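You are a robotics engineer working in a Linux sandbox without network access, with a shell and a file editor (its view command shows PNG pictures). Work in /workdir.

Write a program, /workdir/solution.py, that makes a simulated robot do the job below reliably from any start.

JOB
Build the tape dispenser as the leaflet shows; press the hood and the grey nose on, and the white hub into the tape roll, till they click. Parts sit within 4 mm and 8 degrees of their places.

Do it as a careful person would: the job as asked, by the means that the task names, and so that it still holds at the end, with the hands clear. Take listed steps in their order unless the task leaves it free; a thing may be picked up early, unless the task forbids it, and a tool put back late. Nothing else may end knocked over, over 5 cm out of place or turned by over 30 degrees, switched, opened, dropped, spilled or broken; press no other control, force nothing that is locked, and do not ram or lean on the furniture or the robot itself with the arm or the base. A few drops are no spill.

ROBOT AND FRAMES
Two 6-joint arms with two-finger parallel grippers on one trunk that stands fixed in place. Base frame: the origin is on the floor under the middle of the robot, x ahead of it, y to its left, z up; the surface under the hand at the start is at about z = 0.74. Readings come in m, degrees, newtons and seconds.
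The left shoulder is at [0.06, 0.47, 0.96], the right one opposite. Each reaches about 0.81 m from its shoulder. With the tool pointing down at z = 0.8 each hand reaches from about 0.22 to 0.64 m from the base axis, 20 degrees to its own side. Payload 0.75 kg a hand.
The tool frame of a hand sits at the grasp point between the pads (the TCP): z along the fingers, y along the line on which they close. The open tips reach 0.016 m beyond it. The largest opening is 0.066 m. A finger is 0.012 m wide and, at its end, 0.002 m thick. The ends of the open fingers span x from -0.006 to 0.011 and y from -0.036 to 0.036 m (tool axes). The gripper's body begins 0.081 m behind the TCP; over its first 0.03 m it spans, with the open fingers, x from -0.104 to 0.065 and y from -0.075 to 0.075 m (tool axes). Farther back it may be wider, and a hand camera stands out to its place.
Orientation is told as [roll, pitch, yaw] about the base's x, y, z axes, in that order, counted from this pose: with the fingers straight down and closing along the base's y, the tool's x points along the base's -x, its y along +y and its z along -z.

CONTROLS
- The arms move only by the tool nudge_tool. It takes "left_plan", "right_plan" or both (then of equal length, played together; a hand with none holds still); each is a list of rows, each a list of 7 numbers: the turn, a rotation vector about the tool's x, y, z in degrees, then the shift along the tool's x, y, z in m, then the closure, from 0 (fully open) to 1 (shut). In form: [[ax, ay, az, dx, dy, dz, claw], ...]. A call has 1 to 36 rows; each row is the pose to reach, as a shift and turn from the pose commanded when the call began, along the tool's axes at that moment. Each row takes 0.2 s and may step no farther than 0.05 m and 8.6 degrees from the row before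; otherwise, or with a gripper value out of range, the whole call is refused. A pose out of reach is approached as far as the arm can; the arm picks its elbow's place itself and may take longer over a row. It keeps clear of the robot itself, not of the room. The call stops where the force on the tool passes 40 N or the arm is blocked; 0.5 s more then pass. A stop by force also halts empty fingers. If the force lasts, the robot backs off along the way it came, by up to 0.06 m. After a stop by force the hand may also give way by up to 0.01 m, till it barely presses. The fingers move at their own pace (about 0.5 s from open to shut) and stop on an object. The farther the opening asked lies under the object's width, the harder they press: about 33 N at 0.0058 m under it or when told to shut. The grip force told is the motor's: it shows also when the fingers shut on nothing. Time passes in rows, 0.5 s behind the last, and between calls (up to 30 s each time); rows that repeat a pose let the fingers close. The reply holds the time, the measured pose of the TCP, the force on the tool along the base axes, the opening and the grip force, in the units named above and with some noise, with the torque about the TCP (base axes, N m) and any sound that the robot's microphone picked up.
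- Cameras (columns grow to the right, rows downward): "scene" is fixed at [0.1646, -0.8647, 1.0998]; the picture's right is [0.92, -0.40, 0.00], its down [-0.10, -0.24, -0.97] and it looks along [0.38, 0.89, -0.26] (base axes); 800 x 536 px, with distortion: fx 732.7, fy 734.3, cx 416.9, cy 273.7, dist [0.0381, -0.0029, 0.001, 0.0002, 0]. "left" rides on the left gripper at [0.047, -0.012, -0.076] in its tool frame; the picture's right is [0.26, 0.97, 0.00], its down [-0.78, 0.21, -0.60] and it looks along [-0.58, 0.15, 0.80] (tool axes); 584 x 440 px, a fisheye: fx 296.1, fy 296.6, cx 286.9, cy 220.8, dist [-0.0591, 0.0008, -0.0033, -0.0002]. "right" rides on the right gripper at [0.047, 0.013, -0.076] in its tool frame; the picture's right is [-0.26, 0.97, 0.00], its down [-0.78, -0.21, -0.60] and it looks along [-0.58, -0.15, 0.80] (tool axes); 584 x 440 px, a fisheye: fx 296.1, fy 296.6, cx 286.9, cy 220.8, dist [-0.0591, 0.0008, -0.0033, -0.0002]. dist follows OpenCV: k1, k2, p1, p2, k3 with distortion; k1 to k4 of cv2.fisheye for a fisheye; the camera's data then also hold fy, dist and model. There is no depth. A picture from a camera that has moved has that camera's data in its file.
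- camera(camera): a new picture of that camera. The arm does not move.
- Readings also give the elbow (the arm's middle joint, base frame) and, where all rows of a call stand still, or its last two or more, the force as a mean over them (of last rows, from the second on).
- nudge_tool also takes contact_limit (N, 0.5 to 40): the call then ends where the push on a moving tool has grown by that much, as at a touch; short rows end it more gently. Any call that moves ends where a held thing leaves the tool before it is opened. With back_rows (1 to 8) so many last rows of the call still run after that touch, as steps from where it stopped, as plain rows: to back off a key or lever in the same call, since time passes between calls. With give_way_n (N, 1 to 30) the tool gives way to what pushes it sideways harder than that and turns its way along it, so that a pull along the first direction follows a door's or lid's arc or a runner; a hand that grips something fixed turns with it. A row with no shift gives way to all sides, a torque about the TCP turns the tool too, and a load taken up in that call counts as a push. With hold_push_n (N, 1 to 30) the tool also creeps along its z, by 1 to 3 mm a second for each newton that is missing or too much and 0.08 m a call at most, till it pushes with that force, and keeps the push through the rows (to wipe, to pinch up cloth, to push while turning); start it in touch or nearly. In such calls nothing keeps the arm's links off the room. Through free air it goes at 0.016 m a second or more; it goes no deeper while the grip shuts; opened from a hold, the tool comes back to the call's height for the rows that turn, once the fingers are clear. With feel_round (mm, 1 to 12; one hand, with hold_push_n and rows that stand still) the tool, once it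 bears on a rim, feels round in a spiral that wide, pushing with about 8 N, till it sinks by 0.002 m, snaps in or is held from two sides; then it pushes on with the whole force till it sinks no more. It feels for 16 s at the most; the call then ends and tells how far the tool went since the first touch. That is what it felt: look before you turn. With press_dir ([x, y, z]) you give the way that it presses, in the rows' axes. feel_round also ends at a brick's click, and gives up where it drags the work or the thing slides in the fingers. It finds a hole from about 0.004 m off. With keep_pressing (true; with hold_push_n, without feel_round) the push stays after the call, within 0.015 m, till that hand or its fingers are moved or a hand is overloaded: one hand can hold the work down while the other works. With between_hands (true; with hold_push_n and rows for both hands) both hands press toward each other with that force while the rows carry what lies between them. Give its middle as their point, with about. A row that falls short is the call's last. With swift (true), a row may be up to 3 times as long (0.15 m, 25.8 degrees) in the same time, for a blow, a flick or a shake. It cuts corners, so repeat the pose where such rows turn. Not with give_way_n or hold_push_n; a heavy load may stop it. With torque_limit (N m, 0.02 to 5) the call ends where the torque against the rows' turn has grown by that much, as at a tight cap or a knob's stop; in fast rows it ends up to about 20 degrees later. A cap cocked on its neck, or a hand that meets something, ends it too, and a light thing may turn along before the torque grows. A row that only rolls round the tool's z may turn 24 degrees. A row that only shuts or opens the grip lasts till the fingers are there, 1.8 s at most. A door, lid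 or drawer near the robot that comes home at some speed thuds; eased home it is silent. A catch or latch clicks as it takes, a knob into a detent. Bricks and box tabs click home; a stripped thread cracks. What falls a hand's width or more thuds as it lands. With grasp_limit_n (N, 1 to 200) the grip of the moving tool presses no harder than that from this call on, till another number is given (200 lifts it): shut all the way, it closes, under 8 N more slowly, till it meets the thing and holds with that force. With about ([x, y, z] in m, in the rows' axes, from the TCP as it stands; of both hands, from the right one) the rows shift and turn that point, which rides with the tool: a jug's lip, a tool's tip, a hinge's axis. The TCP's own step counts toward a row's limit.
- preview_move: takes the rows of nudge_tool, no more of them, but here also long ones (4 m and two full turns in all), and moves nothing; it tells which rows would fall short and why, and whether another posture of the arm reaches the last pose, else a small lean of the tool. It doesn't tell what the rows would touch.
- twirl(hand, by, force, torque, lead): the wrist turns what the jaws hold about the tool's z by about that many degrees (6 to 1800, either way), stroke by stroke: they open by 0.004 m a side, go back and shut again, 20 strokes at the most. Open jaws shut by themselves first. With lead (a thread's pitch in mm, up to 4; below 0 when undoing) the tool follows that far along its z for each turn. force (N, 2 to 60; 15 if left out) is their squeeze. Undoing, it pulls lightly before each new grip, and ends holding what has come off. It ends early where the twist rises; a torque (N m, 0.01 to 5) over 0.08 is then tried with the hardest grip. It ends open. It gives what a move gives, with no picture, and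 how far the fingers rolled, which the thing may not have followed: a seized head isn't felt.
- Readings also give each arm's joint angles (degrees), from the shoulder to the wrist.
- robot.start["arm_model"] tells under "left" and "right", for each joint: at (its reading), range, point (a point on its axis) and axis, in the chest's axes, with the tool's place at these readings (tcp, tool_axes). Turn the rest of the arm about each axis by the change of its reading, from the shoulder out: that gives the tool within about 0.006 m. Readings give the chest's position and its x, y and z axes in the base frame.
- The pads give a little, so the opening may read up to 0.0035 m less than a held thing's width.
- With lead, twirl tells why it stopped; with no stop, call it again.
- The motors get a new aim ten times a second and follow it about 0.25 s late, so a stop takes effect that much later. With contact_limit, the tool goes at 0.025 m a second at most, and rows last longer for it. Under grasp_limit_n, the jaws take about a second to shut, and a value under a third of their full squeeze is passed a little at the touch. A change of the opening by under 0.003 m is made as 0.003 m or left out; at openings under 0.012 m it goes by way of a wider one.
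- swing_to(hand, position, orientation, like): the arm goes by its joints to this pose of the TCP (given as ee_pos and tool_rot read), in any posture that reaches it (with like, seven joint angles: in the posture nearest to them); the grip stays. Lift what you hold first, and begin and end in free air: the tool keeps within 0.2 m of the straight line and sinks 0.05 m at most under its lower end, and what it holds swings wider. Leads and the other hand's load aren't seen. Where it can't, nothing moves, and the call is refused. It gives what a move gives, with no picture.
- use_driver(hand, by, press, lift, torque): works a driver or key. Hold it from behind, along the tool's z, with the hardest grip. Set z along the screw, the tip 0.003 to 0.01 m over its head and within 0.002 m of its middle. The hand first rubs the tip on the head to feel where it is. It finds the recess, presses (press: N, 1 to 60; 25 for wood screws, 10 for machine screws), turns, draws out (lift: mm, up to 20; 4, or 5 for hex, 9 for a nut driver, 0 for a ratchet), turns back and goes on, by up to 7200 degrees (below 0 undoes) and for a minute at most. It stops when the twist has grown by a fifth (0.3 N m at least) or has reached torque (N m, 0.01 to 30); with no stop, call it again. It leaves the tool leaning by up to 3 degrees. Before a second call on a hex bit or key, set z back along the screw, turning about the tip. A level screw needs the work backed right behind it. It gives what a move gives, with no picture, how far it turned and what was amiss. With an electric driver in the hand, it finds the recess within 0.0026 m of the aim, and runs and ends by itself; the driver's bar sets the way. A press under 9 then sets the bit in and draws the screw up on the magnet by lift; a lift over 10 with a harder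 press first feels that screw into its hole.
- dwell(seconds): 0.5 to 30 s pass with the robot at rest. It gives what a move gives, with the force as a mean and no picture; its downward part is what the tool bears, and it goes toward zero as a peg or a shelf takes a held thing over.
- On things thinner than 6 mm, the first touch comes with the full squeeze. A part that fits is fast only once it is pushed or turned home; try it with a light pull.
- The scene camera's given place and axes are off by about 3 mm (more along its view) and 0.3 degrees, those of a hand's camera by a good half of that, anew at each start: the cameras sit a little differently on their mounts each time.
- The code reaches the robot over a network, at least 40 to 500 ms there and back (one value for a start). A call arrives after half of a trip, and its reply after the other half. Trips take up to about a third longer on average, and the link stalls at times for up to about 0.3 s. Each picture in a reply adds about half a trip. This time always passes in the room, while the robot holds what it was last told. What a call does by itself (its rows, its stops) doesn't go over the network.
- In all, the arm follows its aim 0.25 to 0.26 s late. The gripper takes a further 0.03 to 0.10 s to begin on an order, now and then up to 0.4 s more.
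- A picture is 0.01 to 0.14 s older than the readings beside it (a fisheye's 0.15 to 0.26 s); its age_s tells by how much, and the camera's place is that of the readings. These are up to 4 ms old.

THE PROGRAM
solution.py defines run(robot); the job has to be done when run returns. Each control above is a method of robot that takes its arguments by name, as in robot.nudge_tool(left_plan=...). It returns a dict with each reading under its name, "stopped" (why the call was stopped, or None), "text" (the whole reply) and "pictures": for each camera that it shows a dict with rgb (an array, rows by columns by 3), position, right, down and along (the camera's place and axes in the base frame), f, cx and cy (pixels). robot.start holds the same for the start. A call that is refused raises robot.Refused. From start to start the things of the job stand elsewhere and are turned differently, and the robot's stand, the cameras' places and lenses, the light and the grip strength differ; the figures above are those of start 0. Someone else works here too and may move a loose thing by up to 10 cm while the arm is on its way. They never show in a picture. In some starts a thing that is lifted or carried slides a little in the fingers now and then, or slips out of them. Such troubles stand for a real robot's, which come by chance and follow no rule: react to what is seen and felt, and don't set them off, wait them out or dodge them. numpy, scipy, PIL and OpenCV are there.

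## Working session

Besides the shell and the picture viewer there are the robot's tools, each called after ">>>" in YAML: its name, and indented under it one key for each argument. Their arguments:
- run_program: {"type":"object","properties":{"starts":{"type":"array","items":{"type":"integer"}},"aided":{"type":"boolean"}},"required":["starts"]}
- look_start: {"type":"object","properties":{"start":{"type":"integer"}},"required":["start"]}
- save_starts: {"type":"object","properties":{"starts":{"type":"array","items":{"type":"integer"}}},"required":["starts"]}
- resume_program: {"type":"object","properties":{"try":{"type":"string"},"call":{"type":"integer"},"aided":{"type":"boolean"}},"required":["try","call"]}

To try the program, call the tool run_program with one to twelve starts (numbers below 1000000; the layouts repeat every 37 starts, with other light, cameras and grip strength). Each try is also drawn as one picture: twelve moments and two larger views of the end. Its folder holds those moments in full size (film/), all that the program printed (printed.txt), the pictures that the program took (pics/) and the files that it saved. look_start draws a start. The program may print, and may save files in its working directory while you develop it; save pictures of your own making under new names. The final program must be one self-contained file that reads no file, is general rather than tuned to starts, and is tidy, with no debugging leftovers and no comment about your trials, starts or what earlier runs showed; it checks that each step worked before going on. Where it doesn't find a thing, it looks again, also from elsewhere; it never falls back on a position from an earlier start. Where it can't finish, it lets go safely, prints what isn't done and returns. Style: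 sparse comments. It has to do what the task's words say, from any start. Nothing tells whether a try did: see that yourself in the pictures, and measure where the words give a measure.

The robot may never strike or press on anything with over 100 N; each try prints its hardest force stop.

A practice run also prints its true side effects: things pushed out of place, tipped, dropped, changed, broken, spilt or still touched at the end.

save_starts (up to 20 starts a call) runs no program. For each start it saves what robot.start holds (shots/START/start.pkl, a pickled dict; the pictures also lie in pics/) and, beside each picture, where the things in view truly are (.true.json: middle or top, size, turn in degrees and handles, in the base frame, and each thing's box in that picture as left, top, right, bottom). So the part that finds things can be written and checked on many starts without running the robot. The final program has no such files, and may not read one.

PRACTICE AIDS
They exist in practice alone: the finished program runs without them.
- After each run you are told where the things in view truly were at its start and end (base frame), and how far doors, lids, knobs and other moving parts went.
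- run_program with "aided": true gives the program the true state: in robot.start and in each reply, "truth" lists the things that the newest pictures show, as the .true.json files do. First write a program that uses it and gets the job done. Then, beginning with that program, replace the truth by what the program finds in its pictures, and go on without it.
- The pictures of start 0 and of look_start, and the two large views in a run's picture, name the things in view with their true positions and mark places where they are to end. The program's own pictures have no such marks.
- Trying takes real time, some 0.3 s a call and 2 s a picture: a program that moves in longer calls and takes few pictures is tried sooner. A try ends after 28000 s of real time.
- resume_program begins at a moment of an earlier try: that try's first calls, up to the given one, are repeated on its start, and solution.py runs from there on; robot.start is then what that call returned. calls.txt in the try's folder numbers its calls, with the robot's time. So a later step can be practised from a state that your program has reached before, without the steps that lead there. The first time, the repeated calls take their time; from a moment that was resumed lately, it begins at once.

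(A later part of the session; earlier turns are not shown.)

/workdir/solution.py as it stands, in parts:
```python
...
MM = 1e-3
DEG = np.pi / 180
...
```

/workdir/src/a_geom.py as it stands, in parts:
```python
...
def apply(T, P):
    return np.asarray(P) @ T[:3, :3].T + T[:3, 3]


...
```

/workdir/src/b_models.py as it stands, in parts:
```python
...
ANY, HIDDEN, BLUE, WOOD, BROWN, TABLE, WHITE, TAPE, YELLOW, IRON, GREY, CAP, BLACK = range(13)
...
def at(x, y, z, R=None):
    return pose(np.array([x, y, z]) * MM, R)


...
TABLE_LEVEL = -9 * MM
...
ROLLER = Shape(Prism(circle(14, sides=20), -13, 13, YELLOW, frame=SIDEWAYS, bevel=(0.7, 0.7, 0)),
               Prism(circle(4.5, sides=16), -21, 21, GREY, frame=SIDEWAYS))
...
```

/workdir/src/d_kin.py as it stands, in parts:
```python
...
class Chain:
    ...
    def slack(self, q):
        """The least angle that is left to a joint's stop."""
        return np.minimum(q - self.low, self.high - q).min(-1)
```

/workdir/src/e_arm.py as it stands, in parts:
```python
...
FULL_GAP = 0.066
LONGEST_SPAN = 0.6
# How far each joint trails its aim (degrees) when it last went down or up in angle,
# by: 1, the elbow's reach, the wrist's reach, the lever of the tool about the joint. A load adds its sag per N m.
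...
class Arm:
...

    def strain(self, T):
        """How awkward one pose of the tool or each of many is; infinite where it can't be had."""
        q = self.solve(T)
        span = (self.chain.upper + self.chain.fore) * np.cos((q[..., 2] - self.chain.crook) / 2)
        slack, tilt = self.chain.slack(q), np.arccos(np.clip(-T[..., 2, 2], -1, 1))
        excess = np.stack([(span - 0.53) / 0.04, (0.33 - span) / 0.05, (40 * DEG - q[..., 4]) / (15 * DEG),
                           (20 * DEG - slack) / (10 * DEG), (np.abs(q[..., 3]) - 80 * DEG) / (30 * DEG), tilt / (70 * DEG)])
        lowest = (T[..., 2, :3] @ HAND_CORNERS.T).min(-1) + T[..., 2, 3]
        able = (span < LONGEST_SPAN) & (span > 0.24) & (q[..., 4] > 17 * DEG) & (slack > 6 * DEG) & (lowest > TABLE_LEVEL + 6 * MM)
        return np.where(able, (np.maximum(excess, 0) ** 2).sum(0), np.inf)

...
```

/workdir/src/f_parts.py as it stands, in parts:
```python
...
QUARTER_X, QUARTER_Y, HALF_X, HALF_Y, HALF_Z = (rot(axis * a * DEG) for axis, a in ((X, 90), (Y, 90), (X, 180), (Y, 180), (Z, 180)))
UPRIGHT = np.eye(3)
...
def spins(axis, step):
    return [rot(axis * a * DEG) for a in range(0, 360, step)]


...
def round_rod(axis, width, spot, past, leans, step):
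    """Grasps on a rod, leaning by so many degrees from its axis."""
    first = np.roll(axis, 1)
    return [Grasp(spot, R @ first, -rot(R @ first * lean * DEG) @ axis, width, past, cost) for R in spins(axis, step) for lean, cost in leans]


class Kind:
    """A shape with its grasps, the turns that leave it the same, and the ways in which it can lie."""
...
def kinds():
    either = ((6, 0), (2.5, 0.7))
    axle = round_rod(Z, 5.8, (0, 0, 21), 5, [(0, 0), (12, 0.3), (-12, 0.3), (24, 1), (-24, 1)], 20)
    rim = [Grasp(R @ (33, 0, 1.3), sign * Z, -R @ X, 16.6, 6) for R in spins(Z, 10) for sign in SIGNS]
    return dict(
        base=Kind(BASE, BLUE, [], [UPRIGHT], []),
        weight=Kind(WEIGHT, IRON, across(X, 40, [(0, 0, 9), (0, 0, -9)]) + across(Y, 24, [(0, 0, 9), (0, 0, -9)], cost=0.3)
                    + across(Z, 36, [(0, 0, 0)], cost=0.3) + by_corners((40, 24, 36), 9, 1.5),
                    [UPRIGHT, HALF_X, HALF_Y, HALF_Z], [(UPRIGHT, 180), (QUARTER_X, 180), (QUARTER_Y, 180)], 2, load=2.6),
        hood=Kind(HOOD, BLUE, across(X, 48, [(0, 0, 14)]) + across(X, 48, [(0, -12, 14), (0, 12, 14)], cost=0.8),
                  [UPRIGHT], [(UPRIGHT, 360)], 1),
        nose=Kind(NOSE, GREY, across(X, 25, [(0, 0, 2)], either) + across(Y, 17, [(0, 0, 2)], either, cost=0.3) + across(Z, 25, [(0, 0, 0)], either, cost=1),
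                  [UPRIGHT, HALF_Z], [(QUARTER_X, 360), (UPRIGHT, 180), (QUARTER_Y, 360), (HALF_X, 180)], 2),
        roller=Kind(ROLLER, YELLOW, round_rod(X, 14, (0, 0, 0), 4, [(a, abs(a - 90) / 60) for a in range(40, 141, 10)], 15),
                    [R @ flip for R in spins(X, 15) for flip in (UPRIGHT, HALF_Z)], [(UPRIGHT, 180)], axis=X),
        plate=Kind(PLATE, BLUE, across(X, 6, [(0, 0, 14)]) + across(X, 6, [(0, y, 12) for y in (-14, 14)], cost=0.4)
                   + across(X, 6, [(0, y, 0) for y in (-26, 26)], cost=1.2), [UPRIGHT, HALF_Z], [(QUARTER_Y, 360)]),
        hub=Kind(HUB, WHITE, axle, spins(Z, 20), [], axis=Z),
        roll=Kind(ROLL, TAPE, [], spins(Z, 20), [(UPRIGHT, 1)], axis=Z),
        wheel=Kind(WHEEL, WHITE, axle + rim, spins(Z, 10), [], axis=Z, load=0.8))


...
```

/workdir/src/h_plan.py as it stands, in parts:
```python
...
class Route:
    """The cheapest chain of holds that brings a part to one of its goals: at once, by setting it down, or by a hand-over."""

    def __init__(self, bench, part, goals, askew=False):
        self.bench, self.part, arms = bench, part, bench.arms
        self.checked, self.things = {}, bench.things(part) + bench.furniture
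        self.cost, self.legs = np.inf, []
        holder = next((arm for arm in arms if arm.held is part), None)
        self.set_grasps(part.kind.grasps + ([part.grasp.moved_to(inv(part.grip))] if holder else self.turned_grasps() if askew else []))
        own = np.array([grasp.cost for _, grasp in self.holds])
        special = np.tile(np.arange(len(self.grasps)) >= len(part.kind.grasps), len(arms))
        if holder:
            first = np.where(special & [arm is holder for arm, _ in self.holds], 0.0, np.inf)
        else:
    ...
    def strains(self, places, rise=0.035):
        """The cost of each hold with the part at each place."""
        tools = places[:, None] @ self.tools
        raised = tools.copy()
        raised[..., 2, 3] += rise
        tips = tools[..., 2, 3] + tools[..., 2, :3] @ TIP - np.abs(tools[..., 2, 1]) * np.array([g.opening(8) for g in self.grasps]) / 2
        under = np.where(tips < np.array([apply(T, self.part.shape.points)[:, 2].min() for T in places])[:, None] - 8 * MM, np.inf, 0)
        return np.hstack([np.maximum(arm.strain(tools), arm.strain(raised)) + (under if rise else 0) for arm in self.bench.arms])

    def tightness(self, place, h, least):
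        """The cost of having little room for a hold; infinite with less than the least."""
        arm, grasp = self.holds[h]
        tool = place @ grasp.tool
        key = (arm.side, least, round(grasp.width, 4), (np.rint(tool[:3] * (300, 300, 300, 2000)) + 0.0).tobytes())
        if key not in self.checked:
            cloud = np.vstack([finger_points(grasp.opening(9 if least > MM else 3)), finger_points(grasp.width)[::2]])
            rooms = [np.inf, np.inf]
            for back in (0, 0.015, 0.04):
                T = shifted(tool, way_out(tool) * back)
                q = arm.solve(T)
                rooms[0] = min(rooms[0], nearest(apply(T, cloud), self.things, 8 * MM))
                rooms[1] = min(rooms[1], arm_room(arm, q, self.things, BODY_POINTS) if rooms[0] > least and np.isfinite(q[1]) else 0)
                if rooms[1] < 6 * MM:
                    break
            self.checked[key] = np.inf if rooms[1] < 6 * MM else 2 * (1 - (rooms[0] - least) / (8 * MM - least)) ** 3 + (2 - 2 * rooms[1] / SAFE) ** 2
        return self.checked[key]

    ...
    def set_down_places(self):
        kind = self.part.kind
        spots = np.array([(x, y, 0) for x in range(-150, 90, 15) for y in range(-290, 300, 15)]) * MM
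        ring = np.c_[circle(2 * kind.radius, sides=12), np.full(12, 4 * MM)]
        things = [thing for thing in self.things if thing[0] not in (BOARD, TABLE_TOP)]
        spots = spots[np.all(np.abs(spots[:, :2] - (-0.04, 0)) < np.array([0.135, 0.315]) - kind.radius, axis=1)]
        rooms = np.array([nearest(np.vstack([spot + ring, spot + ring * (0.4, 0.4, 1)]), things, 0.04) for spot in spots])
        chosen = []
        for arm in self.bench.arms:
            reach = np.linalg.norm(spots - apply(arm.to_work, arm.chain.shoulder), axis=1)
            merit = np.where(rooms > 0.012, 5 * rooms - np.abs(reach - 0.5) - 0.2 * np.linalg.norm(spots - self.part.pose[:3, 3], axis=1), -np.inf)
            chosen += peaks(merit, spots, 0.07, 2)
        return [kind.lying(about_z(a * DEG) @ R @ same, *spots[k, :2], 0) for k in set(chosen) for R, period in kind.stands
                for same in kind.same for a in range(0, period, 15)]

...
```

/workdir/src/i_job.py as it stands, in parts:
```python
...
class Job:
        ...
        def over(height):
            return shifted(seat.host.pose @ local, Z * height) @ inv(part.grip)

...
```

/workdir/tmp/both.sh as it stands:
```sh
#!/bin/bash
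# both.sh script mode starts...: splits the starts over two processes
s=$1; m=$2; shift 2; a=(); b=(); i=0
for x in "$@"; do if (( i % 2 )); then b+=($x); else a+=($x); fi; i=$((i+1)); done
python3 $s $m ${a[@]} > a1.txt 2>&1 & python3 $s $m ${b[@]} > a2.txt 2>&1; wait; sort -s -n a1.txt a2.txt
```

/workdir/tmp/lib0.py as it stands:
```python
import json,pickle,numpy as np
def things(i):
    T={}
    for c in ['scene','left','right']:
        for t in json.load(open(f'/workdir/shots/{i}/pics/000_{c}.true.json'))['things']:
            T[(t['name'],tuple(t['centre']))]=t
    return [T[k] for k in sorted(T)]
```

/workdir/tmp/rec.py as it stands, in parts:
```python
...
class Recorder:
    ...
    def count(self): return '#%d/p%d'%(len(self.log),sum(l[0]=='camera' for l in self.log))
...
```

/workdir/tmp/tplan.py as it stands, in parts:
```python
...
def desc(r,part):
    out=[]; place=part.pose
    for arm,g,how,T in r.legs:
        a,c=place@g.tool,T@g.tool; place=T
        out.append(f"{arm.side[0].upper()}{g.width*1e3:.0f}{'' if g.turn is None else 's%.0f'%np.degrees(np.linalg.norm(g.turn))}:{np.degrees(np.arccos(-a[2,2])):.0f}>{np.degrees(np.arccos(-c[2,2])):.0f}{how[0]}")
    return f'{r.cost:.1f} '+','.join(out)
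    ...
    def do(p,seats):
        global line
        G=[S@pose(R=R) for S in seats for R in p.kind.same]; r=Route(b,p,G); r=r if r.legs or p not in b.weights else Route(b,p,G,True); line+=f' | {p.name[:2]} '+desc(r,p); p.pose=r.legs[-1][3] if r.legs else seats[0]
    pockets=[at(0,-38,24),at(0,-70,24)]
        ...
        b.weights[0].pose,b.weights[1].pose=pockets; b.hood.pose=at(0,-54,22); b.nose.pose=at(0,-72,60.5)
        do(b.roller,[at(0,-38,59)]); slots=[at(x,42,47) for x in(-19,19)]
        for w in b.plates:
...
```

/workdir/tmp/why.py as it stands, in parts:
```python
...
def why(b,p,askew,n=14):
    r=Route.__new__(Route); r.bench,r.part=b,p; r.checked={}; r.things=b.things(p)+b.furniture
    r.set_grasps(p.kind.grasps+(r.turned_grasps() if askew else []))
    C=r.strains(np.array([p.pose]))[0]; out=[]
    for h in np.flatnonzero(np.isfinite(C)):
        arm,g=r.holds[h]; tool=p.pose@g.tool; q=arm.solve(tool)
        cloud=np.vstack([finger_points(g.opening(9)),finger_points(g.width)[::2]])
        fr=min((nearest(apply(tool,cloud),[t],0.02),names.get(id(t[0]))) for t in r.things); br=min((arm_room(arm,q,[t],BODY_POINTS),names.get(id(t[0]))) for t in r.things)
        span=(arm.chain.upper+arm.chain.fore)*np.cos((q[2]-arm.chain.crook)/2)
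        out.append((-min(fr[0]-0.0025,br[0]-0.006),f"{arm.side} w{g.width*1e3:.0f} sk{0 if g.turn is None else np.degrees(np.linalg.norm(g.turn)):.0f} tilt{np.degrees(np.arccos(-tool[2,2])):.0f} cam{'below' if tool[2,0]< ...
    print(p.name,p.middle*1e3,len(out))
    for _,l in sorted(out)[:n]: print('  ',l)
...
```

```bash
cd /workdir && cat > tmp/ed.py <<'EOF'
def sub(f,a,b,n=1):
    f='/workdir/src/'+f if '/' not in f else f
    s=open(f).read(); assert s.count(a)>=1,(f,a); assert n==0 or s.count(a)==n,(f,a,s.count(a)); open(f,'w').write(s.replace(a,b))
EOF
cd tmp; python3 - <<'EOF'
from ed import sub
sub('d_kin.py','''        """The least angle that is left to a joint's stop."""
        return np.minimum(q - self.low, self.high - q).min(-1)''','''        """The least angle that is left to a joint's stop. The shoulder needs little, so its angle counts fourfold."""
        return (np.minimum(q - self.low, self.high - q) * (1, 4, 1, 1, 1, 1)).min(-1)''')
sub('h_plan.py','''        for arm in self.bench.arms:
            reach = np.linalg.norm(spots - apply(arm.to_work, arm.chain.shoulder), axis=1)
            merit''','''        reaches = [np.linalg.norm(spots - apply(arm.to_work, arm.chain.shoulder), axis=1) for arm in self.bench.arms]
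        for reach in (*reaches, np.maximum(*reaches)):
            merit''')
EOF
./both.sh tplan.py a 0 1 6 16 18 23 24 26 28 29 32 36; python3 why.py 0 w0; python3 why.py 16 w0 w1
```

```text
0 [ 0.55 -0.07] | we 13.6 R34s16:55>55b,R24:20>20s | we 1.6 R40:20>20s | ho 2.5 R48:20>20s | no 3.8 R25:40>50s 3s
1 [0.5  0.08] | we 4.6 L40:45>45s | we 5.3 R40:57>60s | ho 3.8 R48:30>30s | no 5.7 R25:20>70s 4s
6 [0.5  0.03] | we 7.9 R40:50>55s | we 1.5 R40:30>30s | ho 3.8 R48:30>20s | no 6.5 R25:10>80s 5s
16 [0.55 0.03] | we 11.4 R24:52>65b,R24:40>40s | we 8.3 L40:35>55s | ho 2.6 R48:40>40s | no 7.8 L25:10>10b,R25:30>60s 5s
18 [0.55 0.03] | we 3.9 R40:45>45s | we 9.8 R24:40>40b,R40:50>50s | ho 3.7 R48:40>40s | no 5.2 R25:20>70s 3s
23 [0.55 0.08] | we 13.5 R34s16:55>55b,L24:40>40s | we 9.0 L24:20>20b,L40:40>40s | ho 7.8 R48:7>10b,L48:40>40s | no 8.5 R25:10>10b,R25:30>60s 5s
24 [ 0.55 -0.02] | we 6.9 L40:40>40b,R24:30>30s | we 7.4 R24:40>40b,R40:40>40s | ho 1.5 R48:40>40s | no 4.0 R25:40>50s 3s
26 [ 0.55 -0.02] | we 11.0 L34s16:50>50b,R24:30>30s | we 13.4 R24:40>55b,R40:30>30s | ho 2.3 R48:30>30s | no 8.4 L25:10>10b,R25:30>60s 5s
28 [ 0.45 -0.07] | we 10.3 L36:35>35b,R40:45>45s | we 0.6 R40:20>20s | ho 0.8 R48:10>10s | no 7.2 R25:0>0b,R25:30>60s 5s
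29 [0.55 0.03] | we 5.8 R40:40>50s | we 9.5 R24:50>50b,R40:50>50s | ho 2.6 R48:40>40s | no 4.2 R25:40>50s 3s
32 [0.5  0.08] | we 3.4 R40:45>45s | we 2.5 L40:40>40s | ho 1.8 R48:29>40s | no 3.8 R25:40>50s 2s
36 [ 0.55 -0.02] | we 12.3 L29s8:40>40b,R24:30>30s | we 4.8 R40:51>60s | ho 1.2 R48:28>40s | no 7.8 R25:0>0b,R25:30>60s 5s
leaflet [166.23 -71.6   -8.52] [ 0.15 -0.4   9.92]
weight [94. 56. 18.] 12
   right w38 sk24 tilt45 cambelow strain 3.3 own 7.5 span 0.585 q4 30 finger 20.0 BASE body 20.0 BASE
   right w42 sk33 tilt45 cambelow strain 3.0 own 11.1 span 0.581 q4 26 finger 18.7 BASE body 20.0 BASE
   right w42 sk33 tilt50 cambelow strain 5.8 own 9.9 span 0.585 q4 21 finger 18.4 BASE body 16.4 BASE
   right w34 sk16 tilt45 camabove strain 4.4 own 5.3 span 0.588 q4 35 finger 17.8 BASE body 14.2 HUB
   right w47 sk33 tilt55 cambelow strain 4.7 own 11.1 span 0.582 q4 27 finger 16.4 BASE body 12.2 BASE
   right w38 sk24 tilt45 camabove strain 2.7 own 7.5 span 0.580 q4 28 finger 16.9 BASE body 12.0 BASE
   right w34 sk16 tilt55 cambelow strain 2.9 own 5.3 span 0.573 q4 25 finger 16.7 BASE body 10.4 BASE
   right w34 sk16 tilt55 camabove strain 2.7 own 5.3 span 0.569 q4 24 finger 11.4 BASE body 0.8 BOARD
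leaflet [183.41 -66.17  -8.56] [ 0.08 -0.24 -6.08]
weight [133.  92.   3.] 40
   left w45 sk8 tilt35 cambelow strain 4.3 own 3.9 span 0.590 q4 42 finger 11.2 BOARD body 19.4 PLATE
   left w40 sk0 tilt35 cambelow strain 2.7 own 1.5 span 0.586 q4 38 finger 9.7 BOARD body 20.0 BASE
   left w45 sk8 tilt35 camabove strain 2.4 own 3.9 span 0.584 q4 39 finger 10.0 BOARD body 12.3 PLATE
   left w40 sk0 tilt45 cambelow strain 3.0 own 1.5 span 0.559 q4 18 finger 8.1 BOARD body 14.6 PLATE
   left w45 sk8 tilt35 cambelow strain 2.4 own 3.9 span 0.585 q4 37 finger 7.5 BOARD body 15.8 PLATE
   left w48 sk16 tilt45 cambelow strain 1.9 own 5.3 span 0.573 q4 32 finger 11.5 TABLE_TOP body 9.0 BASE
   left w48 sk16 tilt35 cambelow strain 2.9 own 5.3 span 0.587 q4 39 finger 5.2 BOARD body 20.0 BASE
   left w48 sk16 tilt45 cambelow strain 2.8 own 5.3 span 0.559 q4 19 finger 4.6 BOARD body 8.7 PLATE
weight [114. -65.  14.] 8
   right w24 sk0 tilt52 cambelow strain 4.0 own 1.5 span 0.573 q4 17 finger 20.0 BASE body 20.0 BASE
   right w30 sk8 tilt52 cambelow strain 3.9 own 3.9 span 0.580 q4 25 finger 20.0 BASE body 20.0 BASE
   right w36 sk16 tilt43 camabove strain 4.0 own 5.3 span 0.588 q4 31 finger 20.0 BASE body 20.0 BASE
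   right w41 sk24 tilt52 cambelow strain 3.5 own 7.5 span 0.577 q4 22 finger 18.7 BOARD body 17.6 BASE
   right w41 sk24 tilt52 camabove strain 3.4 own 7.5 span 0.573 q4 21 finger 18.4 BOARD body 4.5 BOARD
   right w30 sk8 tilt62 cambelow strain 3.9 own 3.9 span 0.562 q4 18 finger 13.1 BASE body 3.8 HOLDERS
   right w30 sk8 tilt52 camabove strain 3.4 own 3.9 span 0.576 q4 24 finger 20.0 BASE body -1.5 HOLDERS
   right w41 sk24 tilt62 cambelow strain 3.5 own 7.5 span 0.564 q4 20 finger 10.7 BASE body -2.9 BASE
```

```bash
cd /workdir/tmp && ./both.sh tplan.py b 0 1 3 4 5 9 10 12 16 23 28 34
```

```text
0 [ 0.55 -0.07] | ro 4.2 R14:10>10s | si 2.5 L6:50>50s | si 11.3 L6:50>31a,R6:53>30s | hu 1.1 L6:12>12s | wh 6.8 L6:0>50a,R17:41>50s 4s
1 [0.5  0.08] | ro 3.1 L14:10>18s | si 0.1 L6:10>10s | si 0.2 L6:20>20s | hu 0.2 L6:0>0s | wh 8.5 L6:0>50a,R17:41>60s 4s
3 [0.5  0.03] | ro 5.6 L14:10>31s | si 0.2 L6:20>20s | si 0.5 L6:30>30s | hu 0.2 L6:0>0s | wh 7.1 L6:0>50a,R17:41>60s 4s
4 [0.45 0.08] | ro 1.7 L14:0>15s | si 0.1 L6:10>10s | si 0.1 L6:10>10s | hu 0.2 L6:0>0s | wh 6.9 L6:0>50a,R17:41>60s 4s
5 [ 0.5  -0.02] | ro 4.0 R14:10>10s | si 0.5 L6:30>30s | si 1.1 L6:40>40s | hu 0.2 L6:0>0s | wh 6.5 L6:0>50a,R17:41>50s 4s
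9 [ 0.55 -0.02] | ro inf  | si 1.4 L6:50>50s | si 2.9 L6:50>50s | hu 0.4 L6:12>12s | wh 7.6 L6:0>50a,R17:41>60s 3s
10 [ 0.45 -0.02] | ro 2.4 R14:0>0s | si 0.2 L6:20>20s | si 0.4 L6:30>30s | hu 0.2 L6:0>0s | wh 6.2 L6:0>50a,R17:41>40s 4s
12 [0.45 0.03] | ro 3.7 L14:0>30s | si 0.1 L6:10>10s | si 0.2 L6:20>20s | hu 0.2 L6:0>0s | wh 6.5 L6:0>50a,R17:41>50s 4s
16 [0.55 0.03] | ro inf  | si 0.7 L6:40>40s | si 1.7 L6:50>50s | hu 0.2 L6:0>0s | wh 10.9 L6:0>50a,R17:41>60s 3s
23 [0.55 0.08] | ro 5.0 L14:10>31s | si 0.4 L6:30>30s | si 1.0 L6:40>40s | hu 0.2 L6:0>0s | wh 12.0 L6:0>44a,R17:46>45a,L17:35>40s 3s
28 [ 0.45 -0.07] | ro 1.3 R14:0>0s | si 0.5 L6:30>30s | si 0.9 L6:40>40s | hu 0.4 L6:0>0s | wh 6.0 L6:0>50a,R17:41>30s 4s
34 [ 0.5  -0.07] | ro 2.5 R14:0>0s | si 1.1 L6:40>40s | si 2.0 L6:50>50s | hu 0.4 L6:12>12s | wh 6.2 L6:0>50a,R17:41>40s 4s
```

```bash
cd /workdir/tmp && python3 - <<'EOF'
from ed import sub
sub('f_parts.py','''    return dict(
        base=''','''    barrel = [grasp for a in range(40, 141, 10) for depth, more in ((4, 0), (2.3, 0.8))
              for grasp in round_rod(X, 14, (0, 0, 0), (depth - 3.5 * abs(np.cos(a * DEG))) / np.sin(a * DEG), [(a, abs(a - 90) / 60 + more)], 10)]
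    return dict(
        base=''')
sub('f_parts.py','''Kind(ROLLER, YELLOW, round_rod(X, 14, (0, 0, 0), 4, [(a, abs(a - 90) / 60) for a in range(40, 141, 10)], 15),
                    [R @ flip for R in spins(X, 15) for flip in (UPRIGHT, HALF_Z)], [(UPRIGHT, 180)], axis=X),''','''Kind(ROLLER, YELLOW, barrel, [R @ flip for R in spins(X, 10) for flip in (UPRIGHT, HALF_Z)], [(UPRIGHT, 180)], axis=X),''')
sub('e_arm.py','''    def strain(self, T):''','''    def strain(self, T, ease=0):''')
sub('e_arm.py','''        able = (span < LONGEST_SPAN) & (span > 0.24) & (q[..., 4] > 17 * DEG) & (slack > 6 * DEG) & (lowest > TABLE_LEVEL + 6 * MM)''',
'''        able = (span < LONGEST_SPAN + 3 * MM * ease) & (span > 0.24) & (lowest > TABLE_LEVEL + 4 * MM)
        able &= (q[..., 4] > (17 - 4 * ease) * DEG) & (slack > (6 - 3 * ease) * DEG)''')
sub('e_arm.py','LONGEST_SPAN = 0.6\n','LONGEST_SPAN = 0.598\n')
sub('h_plan.py','''    """The cheapest chain of holds that brings a part to one of its goals: at once, by setting it down, or by a hand-over."""

    def __init__(self, bench, part, goals, askew=False):
        self.bench, self.part, arms = bench, part, bench.arms''','''    """The cheapest chain of holds that brings a part to one of its goals: at once, by setting it down, or by a hand-over.
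    With an ease of 1 it makes do with less room."""

    def __init__(self, bench, part, goals, ease=0, askew=False):
        self.bench, self.part, self.ease, arms = bench, part, ease, bench.arms''')
sub('h_plan.py','''np.maximum(arm.strain(tools), arm.strain(raised))''','''np.maximum(arm.strain(tools, self.ease), arm.strain(raised, self.ease))''')
sub('h_plan.py','''            rooms = [np.inf, np.inf]
''','''            rooms, least, body = [np.inf, np.inf], least - self.ease * MM, (6 - 2.5 * self.ease) * MM
''')
sub('h_plan.py','''                if rooms[1] < 6 * MM:
                    break
            self.checked[key] = np.inf if rooms[1] < 6 * MM''','''                if rooms[1] < body:
                    break
            self.checked[key] = np.inf if rooms[1] < body''')
sub('/workdir/tmp/tplan.py','''r=r if r.legs or p not in b.weights else Route(b,p,G,True); line+=f' | {p.name[:2]} '+desc(r,p)''','''r=r if r.legs else Route(b,p,G,1); r=r if r.legs or p not in b.weights else Route(b,p,G,0,True); line+=f' | {p.name[:2]} '+'E'*r.ease+desc(r,p)''')
sub('/workdir/tmp/tplan.py','at(0,-38,59)','at(0,-38,58.25)')
sub('/workdir/tmp/why.py','r.bench,r.part=b,p;','r.bench,r.part,r.ease=b,p,0;')
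EOF
./both.sh tplan.py b 0 1 3 9 16 23;  ./both.sh tplan.py w 0 16 23 26 36 6
```

```text
0 [ 0.55 -0.07] | ro 2.8 R14:20>20s | si 2.5 L6:50>50s | si 11.3 L6:50>31a,R6:53>30s | hu 1.1 L6:12>12s | wh 6.8 L6:0>50a,R17:41>50s 4s
1 [0.5  0.08] | ro 2.0 L14:10>22s | si 0.1 L6:10>10s | si 0.2 L6:20>20s | hu 0.2 L6:0>0s | wh 8.5 L6:0>50a,R17:41>60s 5s
3 [0.5  0.03] | ro 3.3 L14:20>28s | si 0.2 L6:20>20s | si 0.5 L6:30>30s | hu 0.2 L6:0>0s | wh 7.1 L6:0>50a,R17:41>60s 4s
9 [ 0.55 -0.02] | ro 3.9 R14:20>22s | si 1.4 L6:50>50s | si 2.9 L6:50>50s | hu 0.4 L6:12>12s | wh 7.6 L6:0>50a,R17:41>60s 3s
16 [0.55 0.03] | ro 5.1 L14:30>36s | si 0.7 L6:40>40s | si 1.7 L6:50>50s | hu 0.2 L6:0>0s | wh 10.9 L6:0>50a,R17:41>60s 4s
23 [0.55 0.08] | ro 2.8 L14:20>28s | si 0.4 L6:30>30s | si 1.0 L6:40>40s | hu 0.2 L6:0>0s | wh 12.0 L6:0>44a,R17:46>45a,L17:35>40s 4s
0 [ 0.55 -0.07] | we 13.6 R34s16:55>55b,R24:20>20s | we 1.6 R40:20>20s 2s
6 [0.5  0.03] | we 7.9 R40:50>55s | we 1.5 R40:30>30s 2s
16 [0.55 0.03] | we 11.4 R24:52>65b,R24:40>40s | we 8.3 L40:35>55s 3s
23 [0.55 0.08] | we 13.5 R34s16:55>55b,L24:40>40s | we 9.0 L24:20>20b,L40:40>40s 2s
26 [ 0.55 -0.02] | we 11.0 L34s16:50>50b,R24:30>30s | we 13.4 R24:40>55b,R40:30>30s 3s
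36 [ 0.55 -0.02] | we 12.3 L29s8:40>40b,R24:30>30s | we 4.8 R40:51>60s 2s
```

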